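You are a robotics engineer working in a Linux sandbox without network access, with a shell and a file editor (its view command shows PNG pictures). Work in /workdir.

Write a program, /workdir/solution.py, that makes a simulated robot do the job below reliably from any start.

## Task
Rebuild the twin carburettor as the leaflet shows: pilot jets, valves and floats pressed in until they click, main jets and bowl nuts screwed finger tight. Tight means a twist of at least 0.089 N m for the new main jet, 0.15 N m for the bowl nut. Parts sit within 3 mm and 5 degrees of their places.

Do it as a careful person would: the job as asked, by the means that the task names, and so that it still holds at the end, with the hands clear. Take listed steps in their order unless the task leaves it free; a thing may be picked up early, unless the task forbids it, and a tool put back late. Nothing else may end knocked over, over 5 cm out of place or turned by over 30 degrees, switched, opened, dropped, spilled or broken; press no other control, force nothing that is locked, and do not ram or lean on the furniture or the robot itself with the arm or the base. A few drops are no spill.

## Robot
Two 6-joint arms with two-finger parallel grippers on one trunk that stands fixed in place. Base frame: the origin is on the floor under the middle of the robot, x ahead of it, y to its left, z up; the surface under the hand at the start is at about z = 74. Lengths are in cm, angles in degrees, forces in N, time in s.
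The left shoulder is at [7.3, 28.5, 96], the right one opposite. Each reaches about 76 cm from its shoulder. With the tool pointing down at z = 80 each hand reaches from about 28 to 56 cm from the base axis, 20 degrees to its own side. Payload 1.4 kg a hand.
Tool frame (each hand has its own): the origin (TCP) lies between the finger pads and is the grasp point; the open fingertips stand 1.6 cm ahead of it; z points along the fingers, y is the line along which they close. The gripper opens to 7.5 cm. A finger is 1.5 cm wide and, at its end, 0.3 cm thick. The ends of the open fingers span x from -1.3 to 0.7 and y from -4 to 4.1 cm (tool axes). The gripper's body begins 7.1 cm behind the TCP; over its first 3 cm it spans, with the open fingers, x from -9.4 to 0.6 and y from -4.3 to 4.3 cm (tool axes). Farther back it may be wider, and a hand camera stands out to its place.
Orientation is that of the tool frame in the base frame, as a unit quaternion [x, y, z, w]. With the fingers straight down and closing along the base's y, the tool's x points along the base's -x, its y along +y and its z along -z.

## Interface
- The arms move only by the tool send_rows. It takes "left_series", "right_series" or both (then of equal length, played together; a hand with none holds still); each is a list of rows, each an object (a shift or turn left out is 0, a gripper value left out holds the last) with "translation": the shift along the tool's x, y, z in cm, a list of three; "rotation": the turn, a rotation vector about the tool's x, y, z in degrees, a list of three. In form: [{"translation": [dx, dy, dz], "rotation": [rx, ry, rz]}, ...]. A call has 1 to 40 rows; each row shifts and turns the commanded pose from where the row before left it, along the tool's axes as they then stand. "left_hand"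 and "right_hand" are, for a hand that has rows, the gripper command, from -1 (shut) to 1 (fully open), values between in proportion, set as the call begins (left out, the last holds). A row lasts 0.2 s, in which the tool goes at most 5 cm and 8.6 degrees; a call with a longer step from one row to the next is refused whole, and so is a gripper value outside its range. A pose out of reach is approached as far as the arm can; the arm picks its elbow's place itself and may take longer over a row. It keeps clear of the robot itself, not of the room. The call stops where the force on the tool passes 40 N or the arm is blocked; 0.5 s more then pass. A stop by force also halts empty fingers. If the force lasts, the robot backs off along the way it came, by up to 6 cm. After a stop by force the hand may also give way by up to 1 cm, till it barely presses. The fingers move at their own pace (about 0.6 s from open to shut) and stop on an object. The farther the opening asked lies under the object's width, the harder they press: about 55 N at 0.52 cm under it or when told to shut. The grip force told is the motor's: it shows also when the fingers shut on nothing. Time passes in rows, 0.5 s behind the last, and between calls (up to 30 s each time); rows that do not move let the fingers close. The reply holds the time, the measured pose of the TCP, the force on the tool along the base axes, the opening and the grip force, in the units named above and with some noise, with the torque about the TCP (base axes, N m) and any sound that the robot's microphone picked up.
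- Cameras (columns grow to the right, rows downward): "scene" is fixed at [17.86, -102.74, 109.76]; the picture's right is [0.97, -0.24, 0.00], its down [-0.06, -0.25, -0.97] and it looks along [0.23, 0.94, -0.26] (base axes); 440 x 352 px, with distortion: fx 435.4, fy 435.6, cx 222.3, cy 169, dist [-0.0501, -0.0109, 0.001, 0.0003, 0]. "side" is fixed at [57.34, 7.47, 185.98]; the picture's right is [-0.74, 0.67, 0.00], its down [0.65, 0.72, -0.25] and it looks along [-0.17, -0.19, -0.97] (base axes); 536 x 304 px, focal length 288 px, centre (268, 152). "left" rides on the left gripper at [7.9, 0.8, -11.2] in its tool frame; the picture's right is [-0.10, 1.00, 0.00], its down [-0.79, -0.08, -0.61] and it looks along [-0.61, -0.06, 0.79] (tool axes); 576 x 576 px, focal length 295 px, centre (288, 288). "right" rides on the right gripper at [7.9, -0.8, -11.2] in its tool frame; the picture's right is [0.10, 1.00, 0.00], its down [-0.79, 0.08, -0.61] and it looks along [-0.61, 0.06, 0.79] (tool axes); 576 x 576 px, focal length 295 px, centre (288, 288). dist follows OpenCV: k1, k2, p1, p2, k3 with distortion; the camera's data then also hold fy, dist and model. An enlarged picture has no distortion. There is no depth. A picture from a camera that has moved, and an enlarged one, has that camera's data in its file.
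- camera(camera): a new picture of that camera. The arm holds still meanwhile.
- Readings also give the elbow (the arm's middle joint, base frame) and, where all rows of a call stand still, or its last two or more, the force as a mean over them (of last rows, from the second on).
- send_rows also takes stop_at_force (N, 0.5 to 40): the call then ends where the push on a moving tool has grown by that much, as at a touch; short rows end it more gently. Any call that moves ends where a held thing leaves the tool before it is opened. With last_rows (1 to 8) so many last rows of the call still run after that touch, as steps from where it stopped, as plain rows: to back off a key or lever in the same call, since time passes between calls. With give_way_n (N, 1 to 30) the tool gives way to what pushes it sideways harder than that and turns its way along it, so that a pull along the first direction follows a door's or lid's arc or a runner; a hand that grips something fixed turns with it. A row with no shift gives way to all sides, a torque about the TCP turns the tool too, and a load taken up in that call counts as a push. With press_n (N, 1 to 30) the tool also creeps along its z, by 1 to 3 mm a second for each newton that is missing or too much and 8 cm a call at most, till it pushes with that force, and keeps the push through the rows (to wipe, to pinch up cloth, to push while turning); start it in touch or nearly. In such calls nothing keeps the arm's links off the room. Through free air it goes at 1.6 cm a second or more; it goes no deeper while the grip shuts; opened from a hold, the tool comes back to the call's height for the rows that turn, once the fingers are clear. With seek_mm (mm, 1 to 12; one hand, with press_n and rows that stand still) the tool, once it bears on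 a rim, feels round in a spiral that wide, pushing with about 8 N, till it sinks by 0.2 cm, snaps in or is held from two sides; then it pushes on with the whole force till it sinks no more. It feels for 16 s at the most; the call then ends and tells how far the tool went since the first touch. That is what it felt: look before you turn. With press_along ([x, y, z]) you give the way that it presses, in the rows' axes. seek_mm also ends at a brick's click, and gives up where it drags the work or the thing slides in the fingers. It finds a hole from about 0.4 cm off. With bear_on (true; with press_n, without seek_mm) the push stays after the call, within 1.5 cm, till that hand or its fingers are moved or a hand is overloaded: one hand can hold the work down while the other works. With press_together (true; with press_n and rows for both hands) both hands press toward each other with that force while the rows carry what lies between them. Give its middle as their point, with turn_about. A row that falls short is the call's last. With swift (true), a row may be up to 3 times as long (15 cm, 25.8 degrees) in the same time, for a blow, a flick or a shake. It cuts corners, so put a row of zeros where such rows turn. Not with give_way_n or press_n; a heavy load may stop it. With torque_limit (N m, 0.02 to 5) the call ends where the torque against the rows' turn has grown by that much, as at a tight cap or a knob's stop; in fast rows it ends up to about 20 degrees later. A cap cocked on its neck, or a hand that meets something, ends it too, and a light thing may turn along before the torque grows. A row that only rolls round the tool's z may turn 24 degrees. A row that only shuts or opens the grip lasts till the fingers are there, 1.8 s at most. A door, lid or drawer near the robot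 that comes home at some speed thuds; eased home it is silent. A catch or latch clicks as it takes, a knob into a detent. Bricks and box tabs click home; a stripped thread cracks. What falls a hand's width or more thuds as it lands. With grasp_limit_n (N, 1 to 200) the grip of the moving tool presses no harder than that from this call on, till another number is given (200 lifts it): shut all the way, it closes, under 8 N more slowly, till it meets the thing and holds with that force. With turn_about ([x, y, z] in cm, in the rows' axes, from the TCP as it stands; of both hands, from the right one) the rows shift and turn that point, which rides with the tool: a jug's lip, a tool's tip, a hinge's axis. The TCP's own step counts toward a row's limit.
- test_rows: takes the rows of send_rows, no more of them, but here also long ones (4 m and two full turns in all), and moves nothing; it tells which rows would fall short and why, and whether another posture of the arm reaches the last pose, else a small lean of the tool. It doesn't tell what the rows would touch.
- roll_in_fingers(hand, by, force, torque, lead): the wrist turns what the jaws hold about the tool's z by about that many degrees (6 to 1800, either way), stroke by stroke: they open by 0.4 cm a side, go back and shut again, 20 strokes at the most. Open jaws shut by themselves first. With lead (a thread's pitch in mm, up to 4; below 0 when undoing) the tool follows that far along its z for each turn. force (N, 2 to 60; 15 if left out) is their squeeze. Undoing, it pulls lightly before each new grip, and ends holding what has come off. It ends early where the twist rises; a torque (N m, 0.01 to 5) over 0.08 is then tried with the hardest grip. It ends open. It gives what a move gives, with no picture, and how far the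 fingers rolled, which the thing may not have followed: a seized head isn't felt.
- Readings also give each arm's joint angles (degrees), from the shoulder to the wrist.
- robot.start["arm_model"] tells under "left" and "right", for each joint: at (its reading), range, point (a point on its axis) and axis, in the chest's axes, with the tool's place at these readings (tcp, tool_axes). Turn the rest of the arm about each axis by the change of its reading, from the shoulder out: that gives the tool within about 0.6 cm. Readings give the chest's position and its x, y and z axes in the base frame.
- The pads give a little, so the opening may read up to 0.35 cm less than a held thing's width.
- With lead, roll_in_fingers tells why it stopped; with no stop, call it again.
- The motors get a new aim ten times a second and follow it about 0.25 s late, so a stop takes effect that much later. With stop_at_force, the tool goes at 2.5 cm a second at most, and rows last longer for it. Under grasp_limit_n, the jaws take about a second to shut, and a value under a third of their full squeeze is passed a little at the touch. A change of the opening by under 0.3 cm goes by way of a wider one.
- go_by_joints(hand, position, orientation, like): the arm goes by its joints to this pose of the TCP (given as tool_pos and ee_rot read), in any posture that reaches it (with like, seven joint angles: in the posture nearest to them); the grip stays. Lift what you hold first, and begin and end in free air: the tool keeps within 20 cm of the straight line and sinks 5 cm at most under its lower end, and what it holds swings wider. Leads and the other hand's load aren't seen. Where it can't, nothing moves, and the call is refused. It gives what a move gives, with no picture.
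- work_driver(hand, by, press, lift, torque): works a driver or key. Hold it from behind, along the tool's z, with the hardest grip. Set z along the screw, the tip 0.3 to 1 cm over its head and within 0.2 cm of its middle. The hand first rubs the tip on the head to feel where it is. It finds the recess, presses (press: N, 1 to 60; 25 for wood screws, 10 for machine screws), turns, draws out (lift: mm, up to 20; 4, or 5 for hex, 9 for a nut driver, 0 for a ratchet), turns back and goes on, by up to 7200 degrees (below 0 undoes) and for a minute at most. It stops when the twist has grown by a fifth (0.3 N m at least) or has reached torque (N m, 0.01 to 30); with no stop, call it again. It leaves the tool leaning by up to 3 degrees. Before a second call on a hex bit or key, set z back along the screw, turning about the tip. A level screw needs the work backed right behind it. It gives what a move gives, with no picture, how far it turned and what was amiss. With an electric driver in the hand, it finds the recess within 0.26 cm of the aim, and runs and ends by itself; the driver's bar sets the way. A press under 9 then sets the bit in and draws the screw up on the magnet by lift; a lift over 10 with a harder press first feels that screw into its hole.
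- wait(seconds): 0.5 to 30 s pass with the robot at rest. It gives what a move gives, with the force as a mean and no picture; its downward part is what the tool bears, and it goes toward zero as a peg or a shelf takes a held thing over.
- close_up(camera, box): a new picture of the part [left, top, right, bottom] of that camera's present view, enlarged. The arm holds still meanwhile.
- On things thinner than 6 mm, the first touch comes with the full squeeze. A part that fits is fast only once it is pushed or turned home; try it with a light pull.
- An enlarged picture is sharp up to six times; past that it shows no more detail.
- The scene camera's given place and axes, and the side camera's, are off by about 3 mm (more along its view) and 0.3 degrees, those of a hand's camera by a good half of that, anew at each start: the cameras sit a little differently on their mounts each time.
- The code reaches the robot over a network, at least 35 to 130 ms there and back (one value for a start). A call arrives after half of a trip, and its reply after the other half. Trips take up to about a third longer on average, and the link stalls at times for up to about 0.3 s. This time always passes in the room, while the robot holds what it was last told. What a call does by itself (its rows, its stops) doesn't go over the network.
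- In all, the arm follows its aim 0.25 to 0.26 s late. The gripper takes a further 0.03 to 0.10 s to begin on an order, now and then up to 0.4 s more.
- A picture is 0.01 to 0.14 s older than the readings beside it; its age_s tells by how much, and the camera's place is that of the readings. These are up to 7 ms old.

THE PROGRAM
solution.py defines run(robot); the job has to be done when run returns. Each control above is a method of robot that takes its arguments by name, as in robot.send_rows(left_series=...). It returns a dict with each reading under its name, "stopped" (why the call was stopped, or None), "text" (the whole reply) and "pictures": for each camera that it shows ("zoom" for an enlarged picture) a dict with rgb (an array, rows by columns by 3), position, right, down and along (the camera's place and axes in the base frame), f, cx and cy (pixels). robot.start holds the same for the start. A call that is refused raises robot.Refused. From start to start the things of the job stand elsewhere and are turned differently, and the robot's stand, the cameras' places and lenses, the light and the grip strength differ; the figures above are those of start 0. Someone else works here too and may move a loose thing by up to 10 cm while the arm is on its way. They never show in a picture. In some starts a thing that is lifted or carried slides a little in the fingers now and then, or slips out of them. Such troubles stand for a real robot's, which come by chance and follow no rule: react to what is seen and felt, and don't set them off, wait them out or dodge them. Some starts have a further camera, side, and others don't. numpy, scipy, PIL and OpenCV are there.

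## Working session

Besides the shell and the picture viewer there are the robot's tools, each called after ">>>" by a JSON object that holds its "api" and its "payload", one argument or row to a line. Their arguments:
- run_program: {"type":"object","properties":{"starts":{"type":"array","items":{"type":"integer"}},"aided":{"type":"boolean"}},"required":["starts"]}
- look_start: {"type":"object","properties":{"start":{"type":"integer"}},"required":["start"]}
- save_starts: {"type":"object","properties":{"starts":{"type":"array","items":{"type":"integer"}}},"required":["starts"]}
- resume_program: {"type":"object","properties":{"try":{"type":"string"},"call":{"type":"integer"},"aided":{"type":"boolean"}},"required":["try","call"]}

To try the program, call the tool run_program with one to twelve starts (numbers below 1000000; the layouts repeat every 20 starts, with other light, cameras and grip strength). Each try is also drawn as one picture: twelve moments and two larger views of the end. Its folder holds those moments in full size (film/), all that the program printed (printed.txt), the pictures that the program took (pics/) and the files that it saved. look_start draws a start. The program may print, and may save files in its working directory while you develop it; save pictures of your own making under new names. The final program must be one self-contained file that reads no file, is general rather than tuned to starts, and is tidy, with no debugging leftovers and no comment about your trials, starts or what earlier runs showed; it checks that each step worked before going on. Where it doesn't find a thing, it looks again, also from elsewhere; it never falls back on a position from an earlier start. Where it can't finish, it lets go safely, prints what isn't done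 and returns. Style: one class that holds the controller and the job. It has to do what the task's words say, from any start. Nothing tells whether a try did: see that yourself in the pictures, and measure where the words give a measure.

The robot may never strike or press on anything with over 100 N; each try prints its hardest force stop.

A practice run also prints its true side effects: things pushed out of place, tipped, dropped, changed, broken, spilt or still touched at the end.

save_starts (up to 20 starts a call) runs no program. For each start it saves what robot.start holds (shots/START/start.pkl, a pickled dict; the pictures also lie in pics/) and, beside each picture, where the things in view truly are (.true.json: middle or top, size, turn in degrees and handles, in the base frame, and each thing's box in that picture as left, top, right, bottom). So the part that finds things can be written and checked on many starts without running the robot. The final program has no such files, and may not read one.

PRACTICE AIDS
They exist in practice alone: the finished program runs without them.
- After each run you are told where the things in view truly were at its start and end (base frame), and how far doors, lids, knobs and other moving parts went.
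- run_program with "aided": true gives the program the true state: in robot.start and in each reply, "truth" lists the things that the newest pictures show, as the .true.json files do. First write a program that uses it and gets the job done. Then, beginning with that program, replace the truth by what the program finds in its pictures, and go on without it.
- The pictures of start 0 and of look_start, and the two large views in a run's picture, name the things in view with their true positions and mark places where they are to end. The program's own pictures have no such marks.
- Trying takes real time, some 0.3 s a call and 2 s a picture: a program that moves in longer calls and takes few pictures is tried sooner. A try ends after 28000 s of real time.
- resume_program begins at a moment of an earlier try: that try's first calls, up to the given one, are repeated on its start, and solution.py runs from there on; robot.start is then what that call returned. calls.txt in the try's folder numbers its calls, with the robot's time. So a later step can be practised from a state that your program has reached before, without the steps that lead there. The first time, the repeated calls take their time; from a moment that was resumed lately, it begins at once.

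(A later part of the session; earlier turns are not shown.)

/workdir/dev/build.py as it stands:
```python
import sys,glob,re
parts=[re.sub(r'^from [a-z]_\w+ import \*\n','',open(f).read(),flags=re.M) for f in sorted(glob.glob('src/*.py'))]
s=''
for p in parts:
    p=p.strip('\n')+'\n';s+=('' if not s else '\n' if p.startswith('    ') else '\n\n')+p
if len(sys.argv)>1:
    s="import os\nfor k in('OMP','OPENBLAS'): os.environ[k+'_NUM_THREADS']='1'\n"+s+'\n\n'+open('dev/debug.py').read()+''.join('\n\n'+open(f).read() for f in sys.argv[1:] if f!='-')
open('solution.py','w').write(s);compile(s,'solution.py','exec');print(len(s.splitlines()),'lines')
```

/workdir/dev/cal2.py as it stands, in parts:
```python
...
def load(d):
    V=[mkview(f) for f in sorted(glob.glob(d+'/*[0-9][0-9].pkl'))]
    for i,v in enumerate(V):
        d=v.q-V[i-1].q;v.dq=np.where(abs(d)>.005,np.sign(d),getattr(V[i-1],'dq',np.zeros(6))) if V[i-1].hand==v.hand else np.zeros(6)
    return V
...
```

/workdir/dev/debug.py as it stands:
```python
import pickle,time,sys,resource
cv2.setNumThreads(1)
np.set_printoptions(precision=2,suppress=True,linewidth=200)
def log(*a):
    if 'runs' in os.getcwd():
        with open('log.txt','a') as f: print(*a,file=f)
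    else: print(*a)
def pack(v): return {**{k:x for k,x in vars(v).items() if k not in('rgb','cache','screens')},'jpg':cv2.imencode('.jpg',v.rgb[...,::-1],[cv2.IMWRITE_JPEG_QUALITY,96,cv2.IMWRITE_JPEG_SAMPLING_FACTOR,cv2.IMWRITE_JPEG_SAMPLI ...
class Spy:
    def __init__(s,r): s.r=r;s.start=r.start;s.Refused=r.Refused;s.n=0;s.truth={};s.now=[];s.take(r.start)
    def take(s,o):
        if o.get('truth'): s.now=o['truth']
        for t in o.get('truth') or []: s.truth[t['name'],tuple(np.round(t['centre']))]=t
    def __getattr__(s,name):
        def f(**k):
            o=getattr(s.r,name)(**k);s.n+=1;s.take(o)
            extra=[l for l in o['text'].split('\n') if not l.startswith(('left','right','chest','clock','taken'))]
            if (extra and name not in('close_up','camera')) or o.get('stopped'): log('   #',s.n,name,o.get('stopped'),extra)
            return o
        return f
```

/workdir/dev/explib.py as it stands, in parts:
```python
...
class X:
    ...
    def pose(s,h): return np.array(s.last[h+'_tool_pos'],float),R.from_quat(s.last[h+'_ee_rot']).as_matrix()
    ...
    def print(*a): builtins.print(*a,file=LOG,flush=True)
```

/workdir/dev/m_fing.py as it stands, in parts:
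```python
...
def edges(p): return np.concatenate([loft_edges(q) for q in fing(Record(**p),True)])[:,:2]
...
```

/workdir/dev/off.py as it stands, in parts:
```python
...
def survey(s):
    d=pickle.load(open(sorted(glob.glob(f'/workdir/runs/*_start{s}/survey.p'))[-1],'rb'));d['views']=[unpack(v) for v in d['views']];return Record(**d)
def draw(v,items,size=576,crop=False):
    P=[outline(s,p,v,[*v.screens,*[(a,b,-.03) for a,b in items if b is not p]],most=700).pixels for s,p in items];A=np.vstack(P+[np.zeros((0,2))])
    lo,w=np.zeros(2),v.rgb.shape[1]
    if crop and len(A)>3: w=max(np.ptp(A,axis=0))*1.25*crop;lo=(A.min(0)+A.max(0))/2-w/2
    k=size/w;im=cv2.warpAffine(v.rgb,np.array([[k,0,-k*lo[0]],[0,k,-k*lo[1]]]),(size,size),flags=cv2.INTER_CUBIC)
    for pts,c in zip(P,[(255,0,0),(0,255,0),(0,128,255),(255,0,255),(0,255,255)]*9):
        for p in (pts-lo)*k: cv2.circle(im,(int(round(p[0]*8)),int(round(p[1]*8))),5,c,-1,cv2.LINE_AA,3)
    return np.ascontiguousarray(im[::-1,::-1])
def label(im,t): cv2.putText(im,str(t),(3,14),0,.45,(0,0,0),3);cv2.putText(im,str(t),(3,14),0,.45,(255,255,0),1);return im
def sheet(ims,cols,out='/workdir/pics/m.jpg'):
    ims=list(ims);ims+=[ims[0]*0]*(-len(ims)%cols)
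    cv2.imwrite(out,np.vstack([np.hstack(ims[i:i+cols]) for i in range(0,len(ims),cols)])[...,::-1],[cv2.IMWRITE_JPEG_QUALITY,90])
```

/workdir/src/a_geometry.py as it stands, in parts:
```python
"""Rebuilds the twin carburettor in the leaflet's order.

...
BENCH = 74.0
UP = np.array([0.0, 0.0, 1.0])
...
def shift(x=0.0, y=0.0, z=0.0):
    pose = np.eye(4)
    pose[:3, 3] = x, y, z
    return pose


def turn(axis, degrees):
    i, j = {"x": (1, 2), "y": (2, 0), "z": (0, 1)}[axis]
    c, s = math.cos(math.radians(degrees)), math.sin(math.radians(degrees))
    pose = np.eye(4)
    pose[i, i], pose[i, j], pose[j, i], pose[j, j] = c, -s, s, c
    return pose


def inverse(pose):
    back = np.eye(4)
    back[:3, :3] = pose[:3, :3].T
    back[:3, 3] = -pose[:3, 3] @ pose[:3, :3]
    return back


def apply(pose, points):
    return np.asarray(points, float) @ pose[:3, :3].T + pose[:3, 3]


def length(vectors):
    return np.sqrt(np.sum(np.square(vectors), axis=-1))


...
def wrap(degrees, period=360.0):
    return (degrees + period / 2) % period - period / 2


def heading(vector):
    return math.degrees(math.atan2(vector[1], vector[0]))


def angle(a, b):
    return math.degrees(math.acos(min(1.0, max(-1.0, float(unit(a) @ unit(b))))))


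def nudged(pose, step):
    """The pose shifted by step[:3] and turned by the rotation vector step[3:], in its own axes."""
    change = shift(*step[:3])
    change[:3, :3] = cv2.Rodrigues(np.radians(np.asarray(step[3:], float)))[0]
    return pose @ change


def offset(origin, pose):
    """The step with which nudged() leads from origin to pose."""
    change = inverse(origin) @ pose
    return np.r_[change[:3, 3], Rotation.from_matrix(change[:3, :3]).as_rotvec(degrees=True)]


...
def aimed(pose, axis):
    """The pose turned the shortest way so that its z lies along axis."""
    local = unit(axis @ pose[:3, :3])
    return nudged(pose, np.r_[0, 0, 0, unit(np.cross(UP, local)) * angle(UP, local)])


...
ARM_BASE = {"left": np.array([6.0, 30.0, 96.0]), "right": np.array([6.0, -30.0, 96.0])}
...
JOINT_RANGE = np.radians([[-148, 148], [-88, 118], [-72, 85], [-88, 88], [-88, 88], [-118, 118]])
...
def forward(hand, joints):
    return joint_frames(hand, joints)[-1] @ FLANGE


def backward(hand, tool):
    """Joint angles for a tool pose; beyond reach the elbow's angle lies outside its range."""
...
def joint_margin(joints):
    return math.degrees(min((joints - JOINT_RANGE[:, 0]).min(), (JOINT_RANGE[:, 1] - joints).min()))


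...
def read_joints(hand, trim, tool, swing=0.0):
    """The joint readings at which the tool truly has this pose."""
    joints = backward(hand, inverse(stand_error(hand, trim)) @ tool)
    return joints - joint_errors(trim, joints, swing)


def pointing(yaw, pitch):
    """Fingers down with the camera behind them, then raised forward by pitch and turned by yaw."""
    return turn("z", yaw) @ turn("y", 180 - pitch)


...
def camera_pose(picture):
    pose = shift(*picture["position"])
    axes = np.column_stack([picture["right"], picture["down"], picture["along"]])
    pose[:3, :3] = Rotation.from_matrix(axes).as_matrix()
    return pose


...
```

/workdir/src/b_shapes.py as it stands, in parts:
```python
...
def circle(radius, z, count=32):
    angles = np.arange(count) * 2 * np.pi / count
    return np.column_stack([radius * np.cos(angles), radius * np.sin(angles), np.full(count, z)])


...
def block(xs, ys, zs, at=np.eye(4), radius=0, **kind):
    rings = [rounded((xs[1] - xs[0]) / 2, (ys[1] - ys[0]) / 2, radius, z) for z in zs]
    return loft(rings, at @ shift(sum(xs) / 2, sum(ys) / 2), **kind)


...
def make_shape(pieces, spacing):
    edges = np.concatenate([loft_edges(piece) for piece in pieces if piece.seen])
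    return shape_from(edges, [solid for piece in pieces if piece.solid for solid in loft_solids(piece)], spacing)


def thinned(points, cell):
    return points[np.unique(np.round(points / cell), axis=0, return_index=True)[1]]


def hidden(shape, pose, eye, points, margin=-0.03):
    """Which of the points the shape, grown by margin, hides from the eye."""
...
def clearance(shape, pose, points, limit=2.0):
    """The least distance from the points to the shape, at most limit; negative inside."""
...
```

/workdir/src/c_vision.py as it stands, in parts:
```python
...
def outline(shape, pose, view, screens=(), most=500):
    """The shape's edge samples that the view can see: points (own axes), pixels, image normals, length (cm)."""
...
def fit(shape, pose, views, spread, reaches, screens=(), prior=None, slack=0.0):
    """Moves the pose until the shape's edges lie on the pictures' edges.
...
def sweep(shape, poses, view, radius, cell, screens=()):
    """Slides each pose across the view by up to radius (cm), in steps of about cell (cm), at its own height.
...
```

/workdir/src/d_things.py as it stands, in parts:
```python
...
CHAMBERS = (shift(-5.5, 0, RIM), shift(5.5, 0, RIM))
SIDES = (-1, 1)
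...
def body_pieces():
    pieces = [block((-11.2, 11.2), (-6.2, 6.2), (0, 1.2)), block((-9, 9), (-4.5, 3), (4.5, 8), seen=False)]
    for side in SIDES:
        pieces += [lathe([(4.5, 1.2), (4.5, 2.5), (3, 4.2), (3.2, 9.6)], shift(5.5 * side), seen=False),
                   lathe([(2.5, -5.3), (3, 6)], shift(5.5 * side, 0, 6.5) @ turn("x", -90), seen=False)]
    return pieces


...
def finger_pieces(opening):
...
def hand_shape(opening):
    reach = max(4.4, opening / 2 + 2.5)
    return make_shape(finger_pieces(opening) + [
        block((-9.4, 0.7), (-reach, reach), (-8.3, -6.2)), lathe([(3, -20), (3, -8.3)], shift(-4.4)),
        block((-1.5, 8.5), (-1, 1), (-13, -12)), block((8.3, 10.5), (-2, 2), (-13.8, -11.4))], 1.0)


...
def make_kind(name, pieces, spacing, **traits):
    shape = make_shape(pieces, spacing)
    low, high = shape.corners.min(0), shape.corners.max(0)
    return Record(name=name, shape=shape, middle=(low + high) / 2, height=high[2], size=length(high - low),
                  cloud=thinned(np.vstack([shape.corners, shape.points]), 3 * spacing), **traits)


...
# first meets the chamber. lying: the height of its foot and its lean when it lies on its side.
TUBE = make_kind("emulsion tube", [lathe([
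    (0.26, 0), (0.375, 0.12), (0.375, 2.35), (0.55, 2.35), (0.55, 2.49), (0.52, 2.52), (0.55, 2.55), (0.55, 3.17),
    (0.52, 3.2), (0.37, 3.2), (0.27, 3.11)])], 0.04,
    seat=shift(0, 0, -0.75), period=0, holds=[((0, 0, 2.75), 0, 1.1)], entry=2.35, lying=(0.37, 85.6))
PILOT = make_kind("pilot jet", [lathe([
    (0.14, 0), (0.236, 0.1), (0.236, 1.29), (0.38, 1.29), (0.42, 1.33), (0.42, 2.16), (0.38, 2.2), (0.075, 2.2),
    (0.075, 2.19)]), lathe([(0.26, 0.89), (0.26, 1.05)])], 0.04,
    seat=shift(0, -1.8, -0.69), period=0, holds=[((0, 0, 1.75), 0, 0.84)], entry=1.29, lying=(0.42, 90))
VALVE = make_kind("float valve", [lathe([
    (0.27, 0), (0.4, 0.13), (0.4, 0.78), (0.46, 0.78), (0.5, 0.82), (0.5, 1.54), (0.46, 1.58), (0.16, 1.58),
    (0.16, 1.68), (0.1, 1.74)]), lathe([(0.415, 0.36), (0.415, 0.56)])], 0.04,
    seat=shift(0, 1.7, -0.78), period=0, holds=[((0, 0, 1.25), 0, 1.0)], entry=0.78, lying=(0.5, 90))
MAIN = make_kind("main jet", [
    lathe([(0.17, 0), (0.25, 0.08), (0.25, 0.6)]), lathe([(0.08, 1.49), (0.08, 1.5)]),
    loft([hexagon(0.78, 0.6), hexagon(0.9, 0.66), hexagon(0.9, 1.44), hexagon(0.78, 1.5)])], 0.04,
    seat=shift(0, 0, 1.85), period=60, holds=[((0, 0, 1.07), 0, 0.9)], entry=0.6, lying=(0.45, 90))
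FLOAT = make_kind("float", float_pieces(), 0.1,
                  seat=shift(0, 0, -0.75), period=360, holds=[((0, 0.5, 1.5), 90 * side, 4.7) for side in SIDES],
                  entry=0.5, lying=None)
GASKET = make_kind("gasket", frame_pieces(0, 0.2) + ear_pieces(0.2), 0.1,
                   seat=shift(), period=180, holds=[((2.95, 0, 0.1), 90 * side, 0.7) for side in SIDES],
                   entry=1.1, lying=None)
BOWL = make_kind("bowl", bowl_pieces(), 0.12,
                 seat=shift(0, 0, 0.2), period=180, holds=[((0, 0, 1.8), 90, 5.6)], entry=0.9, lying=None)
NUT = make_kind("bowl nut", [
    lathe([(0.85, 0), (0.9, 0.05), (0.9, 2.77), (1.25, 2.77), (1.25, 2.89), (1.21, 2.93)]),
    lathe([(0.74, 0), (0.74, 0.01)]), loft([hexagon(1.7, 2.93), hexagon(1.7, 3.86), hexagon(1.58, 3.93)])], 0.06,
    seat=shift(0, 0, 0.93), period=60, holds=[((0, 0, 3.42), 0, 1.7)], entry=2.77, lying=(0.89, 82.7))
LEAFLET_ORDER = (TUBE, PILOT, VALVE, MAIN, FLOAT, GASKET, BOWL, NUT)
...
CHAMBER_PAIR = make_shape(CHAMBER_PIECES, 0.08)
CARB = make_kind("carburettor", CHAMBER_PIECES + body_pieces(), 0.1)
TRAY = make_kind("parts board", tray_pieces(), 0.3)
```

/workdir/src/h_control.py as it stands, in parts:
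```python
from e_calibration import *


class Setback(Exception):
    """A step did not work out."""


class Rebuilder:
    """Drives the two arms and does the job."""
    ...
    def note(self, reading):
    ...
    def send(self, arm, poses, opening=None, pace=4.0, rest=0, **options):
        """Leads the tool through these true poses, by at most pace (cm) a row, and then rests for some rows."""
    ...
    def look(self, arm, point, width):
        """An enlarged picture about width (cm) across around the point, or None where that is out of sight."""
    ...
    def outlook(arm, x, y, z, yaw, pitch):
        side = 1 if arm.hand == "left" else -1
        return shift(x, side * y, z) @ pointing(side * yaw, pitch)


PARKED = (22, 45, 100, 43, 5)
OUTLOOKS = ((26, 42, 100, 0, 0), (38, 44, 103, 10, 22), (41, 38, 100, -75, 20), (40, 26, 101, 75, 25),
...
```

View /workdir/pics/m.jpg

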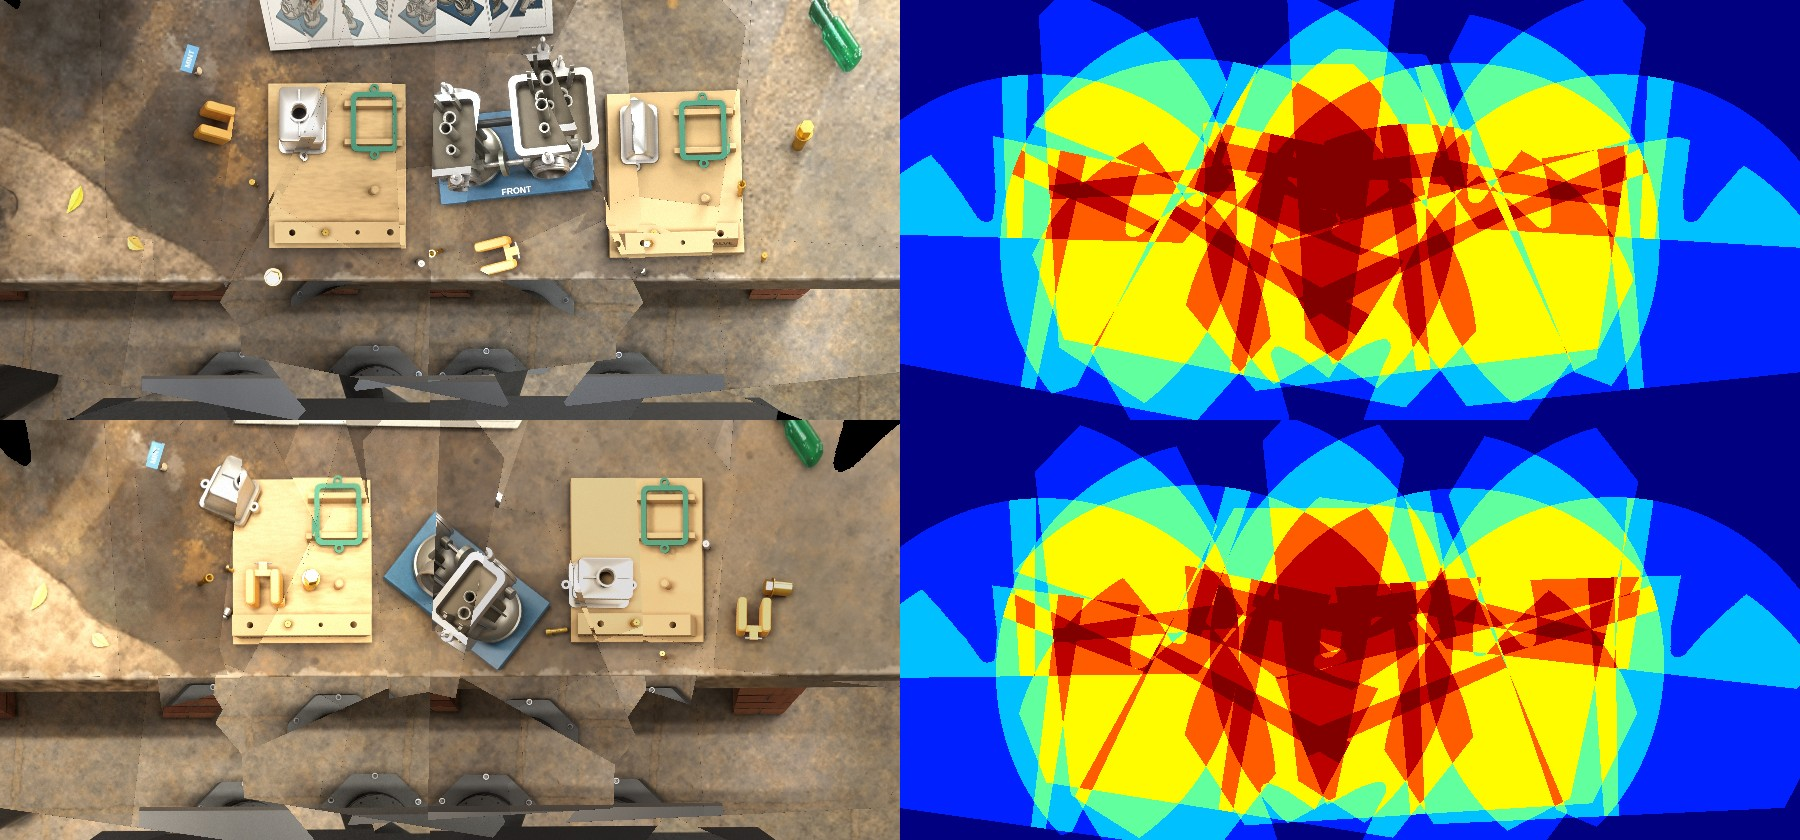

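```bash
cd /workdir
cat > /tmp/a.py <<'EOF'
exec(open('/workdir/dev/off.py').read())
ims=[]
plate=make_shape(body_pieces(),.2)
for s in (0,19):
    d=survey(s)
    t=[t for t in d.truth if 'twin' in t['name']][0];C=shift(*t['centre'][:2],74)@turn('z',t['yaw'])@shift(0,.8,.2)
    for v in d.views:
        if outline(CHAMBER_PAIR,C,v,v.screens).length>120:
            f=fit(CHAMBER_PAIR,C,[v],[.5]*3+[1]*3,[.3,.2,.1,.05]);g=fit(plate,f.pose@shift(0,-.8),[v],[.3]*3+[0]*3,[.4,.3,.2,.1]);print(offset(f.pose,g.pose),g.share)
            if len(ims)<2: ims.append(draw(v,[(CHAMBER_PAIR,f.pose),(plate,g.pose)],450))
    for t in d.truth:
        k={'bowl gasket':GASKET,'carburettor float':FLOAT,'carburettor parts board':TRAY,'carburettor bowl':BOWL}.get(t['name'])
        if k and t['tilt']<1:
            T=shift(*t['centre'][:2],t['foot_top_z'][0])@turn('z',t['yaw'])@shift(0,-k.middle[1]);V=[v for v in d.views if outline(k.shape,T,v,v.screens).length>k.size*4][:6]
            f=fit(k.shape,T,V,[.5]*3+[1]*3,[.5,.4,.3,.2,.1,.05],slack=.08);print(k.name,f.pose[:3,3]-T[:3,3],offset(T,f.pose)[3:],round(f.share,2),len(V))
            for v in V: v.cache={}
P=make_shape([block((-12,16),(-50,50),(83,89))],1)
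for s in(0,2):
    p=pickle.load(open(f'shots/{s}/start.pkl','rb'))['pictures']['scene'];v=Record(rgb=p['rgb'],f=p['f'],centre=np.array([p['cx'],p['cy']]),pose=camera_pose(p),screens=[]);ims.append(draw(v,[(P,np.eye(4))],450)[::-1,::-1])
sheet(ims,4)
EOF
rm -f pics/m.jpg; python /tmp/a.py
```

```text
[ 0.13 -0.75 -0.14  0.   -0.   -0.  ] 0.27210355687147525
[-0.14 -0.51  0.14  0.    0.   -0.  ] 0.4398761500134789
[-0.13 -0.42  0.08 -0.   -0.    0.  ] 0.39644044067202483
[-0.21 -1.03 -0.1   0.    0.    0.  ] 0.6982828969057929
[ 0.   -0.78  0.02  0.   -0.   -0.  ] 0.8838900361396614
[ 0.1  -0.56  0.05 -0.   -0.    0.  ] 0.48404113746527805
[ 0.  -0.8  0.   0.   0.   0. ] 0.0
[ 0.08 -0.54  0.01 -0.   -0.    0.  ] 0.33446827068485613
gasket [ 0.25  0.35 -0.03] [ 0.66 -0.34  0.05] 0.45 6
bowl [ 0.47  0.28 -0.21] [-0.55 -0.08  0.13] 0.35 6
gasket [-0.07  0.04  0.02] [-0.33  0.03  0.37] 0.46 5
bowl [-0.01  0.06 -0.06] [-0.01 -1.59  0.45] 0.26 6
float [-0.48 -0.12  0.04] [-0.4  -0.01  0.35] 0.31 6
float [-0.23 -0.22  0.05] [ 0.22 -0.   -0.26] 0.31 6
[ 0.01 -0.84 -0.06  0.    0.    0.  ] 0.5887751488308233
[-0.02 -0.53 -0.12 -0.    0.    0.  ] 0.5297186033216437
[-0.04 -0.51 -0.14 -0.    0.   -0.  ] 0.5985098933282093
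[ 0.08 -0.86 -0.06 -0.   -0.   -0.  ] 0.45907235035618665
[ 0.   -1.18  0.08 -0.   -0.    0.  ] 0.11740737017317304
[ 0.09 -0.92 -0.11  0.   -0.   -0.  ] 0.4700304923175629
gasket [ 0.34 -0.07 -0.  ] [-0.65  0.68  0.28] 0.37 5
gasket [-0.1  -0.19 -0.35] [ 0.65 -0.12  0.62] 0.53 6
bowl [-0.42  0.35  0.  ] [0.61 0.83 0.08] 0.49 6
float [ 0.25  0.48 -0.05] [-0.11 -0.01  0.28] 0.32 6
float [-0.38  0.37  0.08] [-0.33  0.2   1.02] 0.72 4
```

View /workdir/pics/m.jpg

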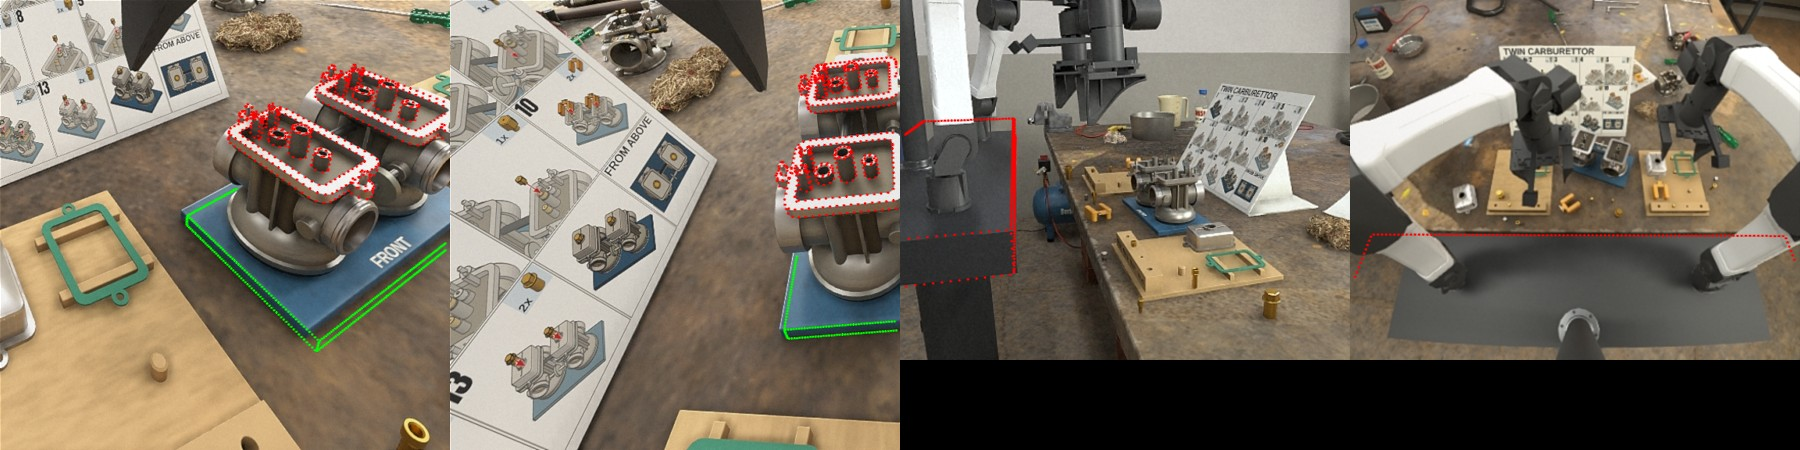

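```bash
cd /workdir && python - <<'EOF'
s=open('src/d_things.py').read()
s=s.replace('(-6.2, 6.2), (0, 1.2)','(-7, 5.4), (0, 1.2)').replace('(3, 6)]','(3, 5.4)]')
s+='STAND = make_kind("robot\'s stand", [block((-12, 16), (-50, 50), (83, 89))], 0.5)\n'
s=s.replace('''    return make_shape(finger_pieces(opening) + [''','''    shape = make_shape(finger_pieces(opening) + [''').replace('''(-13.8, -11.4))], 1.0)
''','''(-13.8, -11.4))], 0.3)
    tip = shape.points[:, 2] > -1
    shape.cloud = np.vstack([shape.corners[shape.corners[:, 2] > -7], thinned(shape.points[tip], 0.4),
                             thinned(shape.points[~tip], 2.2)])
    return shape
''')
open('src/d_things.py','w').write(s)
EOF
cat > src/g_planning.py <<'EOF'
from e_calibration import *


# ---------------------------------------------------------------- planning

PAD = np.array([0.2, 0.0, 1.28])
PITCHES = range(-180, 180, 10)


def middle_of(thing):
    return apply(thing.pose, thing.kind.middle)


def surroundings(things, point, radius):
    """The solids and surface points of the things within radius of the point, as one shape in the base frame."""
    planes = np.concatenate([thing.kind.shape.planes @ inverse(thing.pose) for thing in things])
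    middles = np.concatenate([apply(thing.pose, thing.kind.shape.middles) for thing in things])
    radii = np.concatenate([thing.kind.shape.radii for thing in things])
    cloud = np.concatenate([apply(thing.pose, thing.kind.cloud) for thing in things])
    near = length(middles - point) < radius + radii
    return Record(planes=planes[near].astype(np.float32), middles=middles[near], radii=radii[near],
                  cloud=cloud[length(cloud - point) < radius])


def room(scene, tool, opening):
    """The least distance between the hand and the scene, bench included."""
    hand = hand_shape(round(opening, 1))
    points = apply(tool, hand.cloud)
    lowest = points[:, 2].min()
    return min(lowest - BENCH, clearance(scene, np.eye(4), points),
               clearance(hand, tool, scene.cloud[scene.cloud[:, 2] > lowest - 1.5], 1.5))


def raised(pose, height):
    return shift(0, 0, height) @ pose


def within_reach(hand, tool):
    """The joint angles for this pose, held a little inside their ranges."""
    return np.clip(backward(hand, tool), JOINT_RANGE[:, 0] + 0.1, JOINT_RANGE[:, 1] - 0.1)


def strain(arm, tool, lift):
    """How awkward it is for the arm to stand at this pose and lift (cm) over it; infinite out of reach."""
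    if length(tool[:3, 3] - ARM_BASE[arm.hand]) > 72:
        return math.inf
    margin = math.inf
    for pose in (raised(tool, lift), tool):
        joints = read_joints(arm.hand, arm.trim, pose)
        margin = min(margin, joint_margin(joints), (math.degrees(joints[2]) + 72) / 2.5)
        if margin < 2:
            return math.inf
    return 8 / min(margin, 16) + 2 * max(0.0, abs(joints[4]) - 0.7)


def hold_pose(hold, yaw, pitch):
    """The tool in the part's axes."""
    return shift(*hold[0]) @ pointing(hold[1] + yaw, pitch) @ shift(*-PAD)


def make_station(arms, things, kind, pose, lift, spare):
    """A place where a part is taken or left, with the ways each hand reaches it, by hand, hold and pitch.

    spare: how much wider than the part the fingers have to open there.
    """
    ways, level = {}, abs(pose[2, 2]) > 0.7
    for number, hold in enumerate(kind.holds):
        for yaw, pitch in itertools.product(range(0, 360, (kind.period or 15) if level else 180), PITCHES):
            if level and math.cos(math.radians(pitch)) * pose[2, 2] < 0.2:
                continue
            tool = pose @ hold_pose(hold, yaw, pitch)
            lean = math.degrees(math.atan2(-tool[2, 0], -tool[2, 2]))
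            for arm in arms if -45 < lean < 75 else ():
                cost = strain(arm, tool, lift) + ((lean - 3) / 22) ** 2
                if cost < math.inf:
                    ways.setdefault((arm.hand, number, pitch), []).append(Record(tool=tool, cost=cost, room=None))
    return Record(kind=kind, pose=pose, lift=lift, spare=spare, ways=ways,
                  scene=surroundings(things, pose[:3, 3], 22))


def best_way(station, key):
    """The cheapest of a station's ways for one grip, once the room around the hand is counted in."""
    point, _, width = station.kind.holds[key[1]]
    while True:
        way = min(station.ways[key], key=lambda way: way.cost)
        if way.room is not None:
            return way
        way.room = room(station.scene, way.tool, width + station.spare)
        if way.room > -0.1:
            way.room = min(way.room, room(station.scene, raised(way.tool, station.lift), width + station.spare))
        eye = apply(raised(way.tool, station.lift), [7.9, 0, -11.2])
        blind = hidden(station.scene, np.eye(4), eye, apply(station.pose, [point]))[0]
        way.cost += 0.8 / (way.room + 0.15) + 3 * blind if way.room > -0.1 else math.inf


def best_carry(start, end):
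    """The cheapest grip with which one hand takes a part at one station and leaves it at the other."""
    def bound(key):
        return sum(min(way.cost for way in station.ways[key]) for station in (start, end))

    best = Record(cost=math.inf)
    for key in sorted(sorted(start.ways.keys() & end.ways.keys()), key=bound):
        if bound(key) < best.cost:
            take, leave = best_way(start, key), best_way(end, key)
            if take.cost + leave.cost < best.cost:
                best = Record(cost=take.cost + leave.cost, hand=key[0], width=start.kind.holds[key[1]][2],
                              start=start, end=end, take=take, leave=leave)
    return best


def route(arm, goal, things, opening):
    """Tool poses that lead to the goal, as low as the things on the way allow."""
    start = arm.tool
    scene = surroundings(things, (start[:3, 3] + goal[:3, 3]) / 2, length(start[:3, 3] - goal[:3, 3]) / 2 + 25)
    best = -math.inf, None
    for height in (0, 84, 89, 93, 97, 101, 105):
        knots = [within_reach(arm.hand, raised(end, height - end[2, 3])) for end in (start, goal) if end[2, 3] < height]
        knots = [backward(arm.hand, start), *knots, backward(arm.hand, goal)]
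        poses = [forward(arm.hand, joints) for a, b in zip(knots, knots[1:])
                 for joints in np.linspace(a, b, 2 + int(np.max(np.degrees(abs(b - a)) / [4, 5, 5, 7, 7, 8])))[1:]]
        worst = 0.0
        for pose in poses[:-1]:
            gap = room(scene, pose, opening)
            if arm.held:
                load = apply(pose @ arm.held.grip, arm.held.kind.cloud[::3])
                gap = min(gap, clearance(scene, np.eye(4), load), load[:, 2].min() - BENCH)
            worst = min(worst, gap - min(1.4, *(0.3 * length(pose[:3, 3] - end[:3, 3]) for end in (start, goal))))
            if worst <= best[0]:
                break
        else:
            best = worst, poses
        if worst == 0:
            break
    return best[1]
EOF
sed -i 's/^from e_calibration import \*/from g_planning import */' src/h_control.py
cat > src/i_handling.py <<'EOF'
    # ------------------------------------------------------------ handling

    def others(self, *apart):
        return [thing for thing in self.things if not any(thing is one for one in apart)]

    def travel(self, arm, goal, opening=None):
        widest = max(arm.opening, opening or 0)
        if not self.send(arm, route(arm, goal, self.others(arm.held), widest), opening, rest=2):
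            raise Setback(f"the {arm.hand} arm was stopped on its way")

    def settle(self, arm, goal, tolerance=0.05, tries=5, depth=0.15):
        """Small moves until the tool stands within tolerance (cm) of the goal sideways and within depth in height."""
        for attempt in range(tries + 1):
            error = apply(goal, PAD) - apply(arm.tool, PAD)
            if length(error[:2]) < tolerance and abs(error[2]) < depth or attempt == tries:
                return error
            self.send(arm, [nudged(arm.tool, offset(arm.tool, goal) * (0.8 if attempt else 1))], pace=0.6)

    def set_fingers(self, arm, opening, force=200):
        self.send(arm, [], opening, rest=1, grasp_limit_n=force)

    def screens_near(self, point, *apart):
        return [(surroundings(self.others(*apart), point, 14), np.eye(4), -0.03)]

    def locate(self, arm, part, radius):
        """Finds a resting part within radius of where it is thought to be."""
        kind, middle = part.kind, middle_of(part)
        view = self.look(arm, middle, kind.size + 2 * radius)
        screens = self.screens_near(middle, part)
        start = sweep(kind.shape, [part.pose], view, radius, 0.05, screens + view.screens) if view else None
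        if not start:
            return False
        found = fit(kind.shape, start[0][1], [view], [0.3, 0.3, 0.1, 0.5, 0.5, 4 if kind.period else 0],
                    (0.2, 0.1, 0.05, 0.03), screens)
        self.show("locate", view, kind.shape, part.pose, found)
        if found.share < 0.45:
            return False
        part.pose = found.pose
        return True

    def locate_carb(self, arm, chamber, width=11, *apart):
        """Measures the carburettor's pose from its chambers' edges."""
        middle = (self.carb.pose @ CHAMBERS[chamber])[:3, 3]
        view = self.look(arm, middle, width)
        screens = self.screens_near(middle, self.carb, arm.held, *apart)
        if arm.held:
            screens.append((arm.held.kind.shape, arm.tool @ arm.held.grip, 0.05))
        start = sweep(CHAMBER_PAIR, [self.carb.pose], view, 0.8, 0.06, screens + view.screens)
        found = fit(CHAMBER_PAIR, start[0][1], [view], [0.3, 0.3, 0.15, 0.3, 0.3, 0.5], (0.15, 0.08, 0.04), screens)
        self.show("carb", view, CHAMBER_PAIR, self.carb.pose, found)
        if found.share < 0.4:
            raise Setback("the carburettor is not where it was")
        change = found.pose @ inverse(self.carb.pose)
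        for thing in self.things:
            if thing is self.carb or thing.chamber is not None:
                thing.pose = change @ thing.pose

    def locate_held(self, arm):
        part = arm.held
        view = self.look(arm, apply(arm.tool @ part.grip, part.kind.middle), part.kind.size + 0.8)
        pose = view.tool @ part.grip
        start = sweep(part.kind.shape, [pose], view, 0.4, 0.04, view.screens)
        found = fit(part.kind.shape, start[0][1], [view], [0.15, 0.15, 0.12, 2, 2, 2 if part.kind.period else 0],
                    (0.15, 0.08, 0.04, 0.02), prior=pose)
        self.show("held", view, part.kind.shape, pose, found)
        if found.share < 0.4:
            raise Setback(f"the {part.kind.name} is not in the hand")
        part.grip = inverse(view.tool) @ found.pose

    def pick(self, part, carry):
        arm, hold = self.arms[carry.hand], inverse(part.pose) @ carry.take.tool
        opening = min(7.5, carry.width + carry.start.spare + float(np.clip(carry.take.room - 0.2, 0, 0.6)))
        self.travel(arm, raised(carry.take.tool, carry.start.lift), opening)
        if not self.locate(arm, part, 1.5):
            raise Setback(f"the {part.kind.name} is not where it was")
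        self.settle(arm, raised(part.pose @ hold, carry.start.lift - 0.7), 0.15, depth=0.5)
        self.settle(arm, raised(part.pose @ hold, 0.2), 0.15, depth=0.3)
        if not self.locate(arm, part, 0.6):
            raise Setback(f"the {part.kind.name} is not where it was")
        self.trace("pick", self.settle(arm, part.pose @ hold, 0.06, depth=0.08))
        part.grip = inverse(arm.tool) @ part.pose
        part.grip[1, 3] = inverse(hold)[1, 3]
        self.set_fingers(arm, 0, 30)
        self.trace("shut", arm.opening, self.reading[arm.hand + "_gripper_force"])
        arm.held = part
        self.send(arm, [raised(arm.tool, carry.start.lift)], pace=0.8)

    def tool_for(self, arm, pose):
        """The tool pose that brings the held part to this pose, or to the nearest one that looks the same."""
        kind, now = arm.held.kind, arm.tool @ arm.held.grip
        twist = heading((inverse(pose) @ aimed(now, pose[:3, 2]))[:3, 0])
        if kind.period >= 180:
            twist -= wrap(twist, kind.period)
        return pose @ turn("z", twist) @ inverse(arm.held.grip)

    def seat_of(self, kind, chamber):
        return self.carb.pose @ CHAMBERS[chamber] @ kind.seat

    def plan(self, part, chamber):
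        kind, arms, things = part.kind, self.arms.values(), self.others(part)
        start = make_station(arms, things, kind, part.pose, kind.height - kind.holds[0][0][2] + 2, 0.8)
        end = make_station(arms, things, kind, self.seat_of(kind, chamber), kind.entry + 1.2, 0.2)
        return best_carry(start, end)

    def use(self, hand):
        """Parks the other arm."""
        for arm in self.arms.values():
            parked = self.outlook(arm, *PARKED)
            if arm.hand != hand and length(arm.tool[:3, 3] - parked[:3, 3]) > 6:
                self.travel(arm, parked)
        return self.arms.get(hand)
EOF
cat >> dev/debug.py <<'EOF'
NAMES={'emulsion tube':TUBE,'new pilot jet':PILOT,'float valve':VALVE,'new main jet':MAIN,'carburettor float':FLOAT,'bowl gasket':GASKET,'carburettor bowl':BOWL,'bowl nut':NUT,'twin carburettor':CARB}
def from_truth(truth):
    T=[Record(kind=STAND,pose=np.eye(4),chamber=None)]
    for t in truth:
        k=NAMES.get(t['name'])
        if k:
            T.append(Record(kind=k,pose=shift(*t['centre'][:2],t['foot_top_z'][0])@turn('z',t['yaw'])@shift(0,-k.middle[1]),chamber=None))
            if k is GASKET and t['centre'][2]<78: T.append(Record(kind=TRAY,pose=T[-1].pose@shift(-5,-5.8,-1.8),chamber=None))
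    return T
def overlay(v,items,size=400,crop=1.0):
    P=[outline(s,p,v,v.screens,most=500).pixels for s,p in items];A=np.vstack(P+[np.zeros((0,2))])
    lo,w=np.zeros(2),v.rgb.shape[1]
    if crop and len(A)>3: w=min(w,max(np.ptp(A,axis=0))*1.3*crop);lo=np.clip((A.min(0)+A.max(0))/2-w/2,0,v.rgb.shape[1]-w)
    k=size/w;im=cv2.warpAffine(v.rgb,np.array([[k,0,-k*lo[0]],[0,k,-k*lo[1]]]),(size,size),flags=cv2.INTER_CUBIC)
    for pts,c in zip(P,[(255,0,0),(0,255,0),(0,128,255)]*9):
        for p in (pts-lo)*k: cv2.circle(im,(int(round(p[0]*8)),int(round(p[1]*8))),4,c,-1,cv2.LINE_AA,3)
    return np.ascontiguousarray(im[::-1,::-1])
class Dev(Rebuilder):
    def trace(s,*a): log('%d t%.0f'%(s.robot.n,s.reading['clock']),*[round(x,2) if isinstance(x,float) else x for x in a])
    def show(s,tag,v,shape,before,f):
        c=shift(*shape.points.mean(0));s.trace(tag,(f.pose@c-before@c)[:3,3],offset(before,f.pose)[3:],'share %.2f len %.1f'%(f.share,f.length))
        os.makedirs('v',exist_ok=True);n='v/%04d_%s'%(s.robot.n,tag);cv2.imwrite(n+'.jpg',overlay(v,[(shape,f.pose)])[...,::-1]);pickle.dump((pack(v),before,f.pose),open(n+'.p','wb'))
    def save(s,name):
        K={id(k):n for n,k in globals().items() if isinstance(k,Record)}
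        pickle.dump(dict(arms={h:{**vars(a),'held':[t is a.held for t in s.things]} for h,a in s.arms.items()},things=[{**vars(t),'kind':K[id(t.kind)]} for t in s.things]),open('state_%s.p'%name,'wb'));s.trace('SAVED',name)
    def restore(s,f):
        d=pickle.load(open(f,'rb'));s.things=[Record(**{**t,'kind':globals()[t['kind']]}) for t in d['things']];s.carb=[t for t in s.things if t.kind is CARB][0]
        for h,a in d['arms'].items(): s.arms[h]=Record(**{**a,'held':s.things[a['held'].index(True)] if any(a['held']) else None})
        s.note(s.reading)
EOF
cat > dev/x_lib.py <<'EOF'
class X(Dev):
    def fetch(s,kind,ch):
        t=time.process_time();opts=[(s.plan(p,ch),p) for p in s.things if p.kind is kind and p.chamber is None];carry,part=min(opts,key=lambda o:o[0].cost)
        s.trace('=====',kind.name,ch,[round(o[0].cost,1) for o in opts],carry.hand,'room',carry.take.room,carry.leave.room,'q',np.degrees(backward(carry.hand,carry.take.tool)).round(),np.degrees(backward(carry.hand,carry.leave.tool)).round(),'cpu',time.process_time()-t)
        arm=s.use(carry.hand);s.pick(part,carry)
        s.travel(arm,raised(carry.leave.tool,carry.end.lift));s.locate_held(arm);s.locate_carb(arm,ch,11 if kind.size<6 and kind is not NUT else 30)
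        return arm,part
    def rel(s,arm,kind,ch,tag=''):
        seat=s.seat_of(kind,ch);d=(arm.tool@arm.held.grip-seat)[:3,3];s.trace(tag,'rel',d,'tilt',angle((arm.tool@arm.held.grip)[:3,2],seat[:3,2]),'F',arm.force,'T',s.reading[arm.hand+'_ft_torque'],'op',arm.opening);return d
    def where(s,kind):
        s.trace('truth',[(t['centre'],t['foot_top_z'],t['yaw'],t['tilt']) for t in s.robot.now if NAMES.get(t['name']) is kind])
    def insert(s,kind,ch,push=1.0,n=4):
        arm,part=s.fetch(kind,ch)
        s.trace('settle',s.settle(arm,s.tool_for(arm,raised(s.seat_of(kind,ch),kind.entry+.3))));s.locate_carb(arm,ch,11 if kind.size<6 and kind is not NUT else 30)
        s.trace('settle',s.settle(arm,s.tool_for(arm,raised(s.seat_of(kind,ch),kind.entry+.3))));s.rel(arm,kind,ch,'hover');s.save(kind.name[-4:]+str(ch))
        s.send(arm,[s.tool_for(arm,s.seat_of(kind,ch))],pace=.25,rest=2);s.rel(arm,kind,ch,'down')
        for i in range(n): s.send(arm,[raised(arm.tool,-push/n)],pace=.25,rest=3);s.rel(arm,kind,ch,'push')
        return arm,part
    def leave(s,arm,part,ch):
        try: s.locate_held(arm)
        except Setback: pass
        s.rel(arm,part.kind,ch,'seen');part.pose=arm.tool@part.grip;part.chamber=ch;T=arm.tool
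        s.send(arm,[raised(arm.tool,.5)],pace=.5);s.rel(arm,part.kind,ch,'eased')
        s.set_fingers(arm,part.kind.holds[0][2]+.3);arm.held=None;s.send(arm,[raised(T,3.5)],pace=.6,rest=1)
        s.locate_carb(arm,ch,11 if part.kind.size<6 and part.kind is not NUT else 30);s.locate(arm,part,.4);s.trace('SEATED',offset(s.seat_of(part.kind,ch),part.pose));s.where(part.kind)
EOF
cat > dev/x1.py <<'EOF'
def run(robot):
    r=Spy(robot);b=X(r);V=b.survey();b.things=from_truth(r.truth.values());b.carb=C=[t for t in b.things if t.kind is CARB][0]
    F=[fit(CHAMBER_PAIR,sweep(CHAMBER_PAIR,[C.pose],v,1.5,.1,v.screens)[0][1],[v],[.5]*3+[.2]*3,[.3,.2,.1,.05]).pose for v in V if outline(CHAMBER_PAIR,C.pose,v,v.screens).length>120]
    dz=np.median([f[2,3] for f in F])-BENCH;del V
    for a in b.arms.values(): a.trim[8]-=dz
    b.note(b.reading);b.save('survey')
    for kind,push in((TUBE,.4),(PILOT,1.6),(VALVE,1.6)):
        for ch in(0,1):
            arm,part=b.insert(kind,ch,push);b.leave(arm,part,ch)
    b.save('valves')
EOF
python dev/build.py dev/x_lib.py dev/x1.py; cat > /tmp/a.py <<'EOF'
exec(open('/workdir/dev/off.py').read())
d=survey(0);b=Rebuilder.__new__(Rebuilder);b.arms={h:Record(**a) for h,a in d.arms.items()};b.things=from_truth(d.truth);b.carb=[t for t in b.things if t.kind is CARB][0]
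print(len(hand_shape(1).cloud))
for k in LEAFLET_ORDER:
    for ch in(0,1):
        t=time.process_time();opts=[(b.plan(p,ch),p) for p in b.things if p.kind is k and p.chamber is None];c,p=min(opts,key=lambda o:o[0].cost);t=time.process_time()-t
        if c.cost<99:
            a=b.arms[c.hand];a.tool=raised(c.take.tool,c.start.lift);a.held=p;p.grip=inverse(c.take.tool)@p.pose;t2=time.process_time();R=route(a,raised(c.leave.tool,c.end.lift),b.others(p),c.width)
            print(k.name,ch,[round(o[0].cost,1) for o in opts],c.hand,'room %.2f %.2f'%(c.take.room,c.leave.room),np.degrees(backward(c.hand,c.take.tool)).round(),np.degrees(backward(c.hand,c.leave.tool)).round(),round(angle(c.leave.tool[:3,2],-UP)),'cpu %.2f %.2f'%(t,time.process_time()-t2),len(R),round(max(r[2,3] for r in R)))
        else: print(k.name,ch,'none')
        p.pose=b.seat_of(k,ch);p.chamber=ch
EOF
python /tmp/a.py
```

```text
Traceback (most recent call last):
  File "/workdir/dev/build.py", line 8, in <module>
    open('solution.py','w').write(s);compile(s,'solution.py','exec');print(len(s.splitlines()),'lines')
                                     ~~~~~~~^^^^^^^^^^^^^^^^^^^^^^^^
  File "solution.py", line 931
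    def others(self, *apart):
IndentationError: unexpected indent
Traceback (most recent call last):
  File "/tmp/a.py", line 1, in <module>
    exec(open('/workdir/dev/off.py').read())
    ~~~~^^^^^^^^^^^^^^^^^^^^^^^^^^^^^^^^^^^^
  File "<string>", line 6, in <module>
  File "/tmp/all_2534.py", line 935
    def others(self, *apart):
IndentationError: unexpected indent
```

```bash
cd /workdir && python - <<'EOF'
s=open('src/h_control.py').read()
i=s.index('PARKED = (');c=s[i:];s=s[:i].rstrip()+'\n'
s=s.replace('class Setback','# ---------------------------------------------------------------- the robot and the job\n\n# Poses of the left tool as x, y, z, yaw and pitch; the right one mirrors them.\n'+c+'\n\nclass Setback')
open('src/h_control.py','w').write(s)
EOF
python dev/build.py dev/x_lib.py dev/x1.py; python /tmp/a.py
```

```text
1132 lines
317
emulsion tube 0 [np.float64(5.3), np.float64(5.3)] right room 1.50 0.13 [ 44.  50. -10.  50.  -0.   4.] [ 23.  49. -32.  73.  -0. 107.] 0 cpu 0.42 0.03 16 92
emulsion tube 1 [np.float64(4.6)] right room 1.50 0.13 [-29.  43.   1.  46.  -0.  59.] [  21.   41.  -18.   67.    0. -105.] 0 cpu 0.18 0.02 21 92
pilot jet 0 [np.float64(8.2), np.float64(4.5)] right room 1.43 0.14 [-44.  29.  30.  31.  -0.  90.] [ 24.  47. -27.  70.  -0.  93.] 0 cpu 0.46 0.06 24 94
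pilot jet 1 [np.float64(13.6)] left room 1.28 0.01 [  6.  43.   8.  46. -39. 103.] [-48.  65. -54.  39.  -4.   5.] 40 cpu 0.17 0.08 25 101
float valve 0 [np.float64(6.5), np.float64(6.5)] right room 0.87 0.07 [48. 45.  1. 39. -9. 64.] [ 26.  61. -52.  75.  -8.  50.] 10 cpu 0.73 0.04 15 90
float valve 1 [np.float64(5.6)] right room 0.87 0.07 [ -1.  17.  49.  20.   9. -71.] [ 14.  50. -31.  64.  -6.  38.] 10 cpu 0.37 0.06 25 96
main jet 0 [np.float64(10.3), np.float64(6.9)] right room 0.15 0.15 [-16.  23.  33.  34.  -0.  73.] [ 23.  48. -34.  75.  -0. 107.] 0 cpu 0.13 0.04 16 91
main jet 1 [np.float64(10.3)] right room 0.05 0.08 [ 57.  69. -51.  54.  -9.  25.] [ 17.  35. -12.  51. -13.  39.] 20 cpu 0.05 0.04 15 93
float 0 [np.float64(12.1), np.float64(6.9)] right room 1.12 0.37 [ 32.  31.  26.  36.  -9. 108.] [ 28.  56. -44.  68.  -4.  21.] 10 cpu 0.05 0.11 24 101
float 1 none
gasket 0 none
gasket 1 none
bowl 0 [np.float64(11.6), np.float64(6.2)] right room 1.42 0.53 [ -1.  51. -13.  42.   0.  -2.] [ 28.  54. -43.  70.  -4.  21.] 10 cpu 0.04 0.05 16 93
bowl 1 none
bowl nut 0 [np.float64(6.9)] right room 1.50 0.20 [ 64.  64. -37.  33.   4.  -8.] [ 33.  38. -19.  53. -25.  53.] 30 cpu 0.05 0.05 16 97Traceback (most recent call last):
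  File "/tmp/a.py", line 6, in <module>
    t=time.process_time();opts=[(b.plan(p,ch),p) for p in b.things if p.kind is k and p.chamber is None];c,p=min(opts,key=lambda o:o[0].cost);t=time.process_time()-t
                                                                                                             ~~~^^^^^^^^^^^^^^^^^^^^^^^^^^^^^
ValueError: min() iterable argument is empty
```

```bash
cd /workdir && python - <<'EOF'
s=open('src/g_planning.py').read()
s=s.replace('return shift(*hold[0]) @ pointing(hold[1] + yaw, pitch)','return turn("z", yaw) @ shift(*hold[0]) @ pointing(hold[1], pitch)')
open('src/g_planning.py','w').write(s)
s=open('src/d_things.py').read()
s=s.replace('''seat=shift(), period=180, holds=[((2.95, 0, 0.1), 90 * side, 0.7) for side in SIDES],
                   entry=1.1, lying=None)''','''seat=shift(), period=180, entry=1.1, lying=None,
                   holds=[((1.75 * side, -3.85, 0.15), yaw, 0.7) for side in SIDES for yaw in (0, 180)])''')
open('src/d_things.py','w').write(s)
EOF
python dev/build.py dev/x_lib.py dev/x1.py; python /tmp/a.py 2>&1 | grep gasket
```

```text
1132 lines
gasket 0 none
gasket 1 none
```

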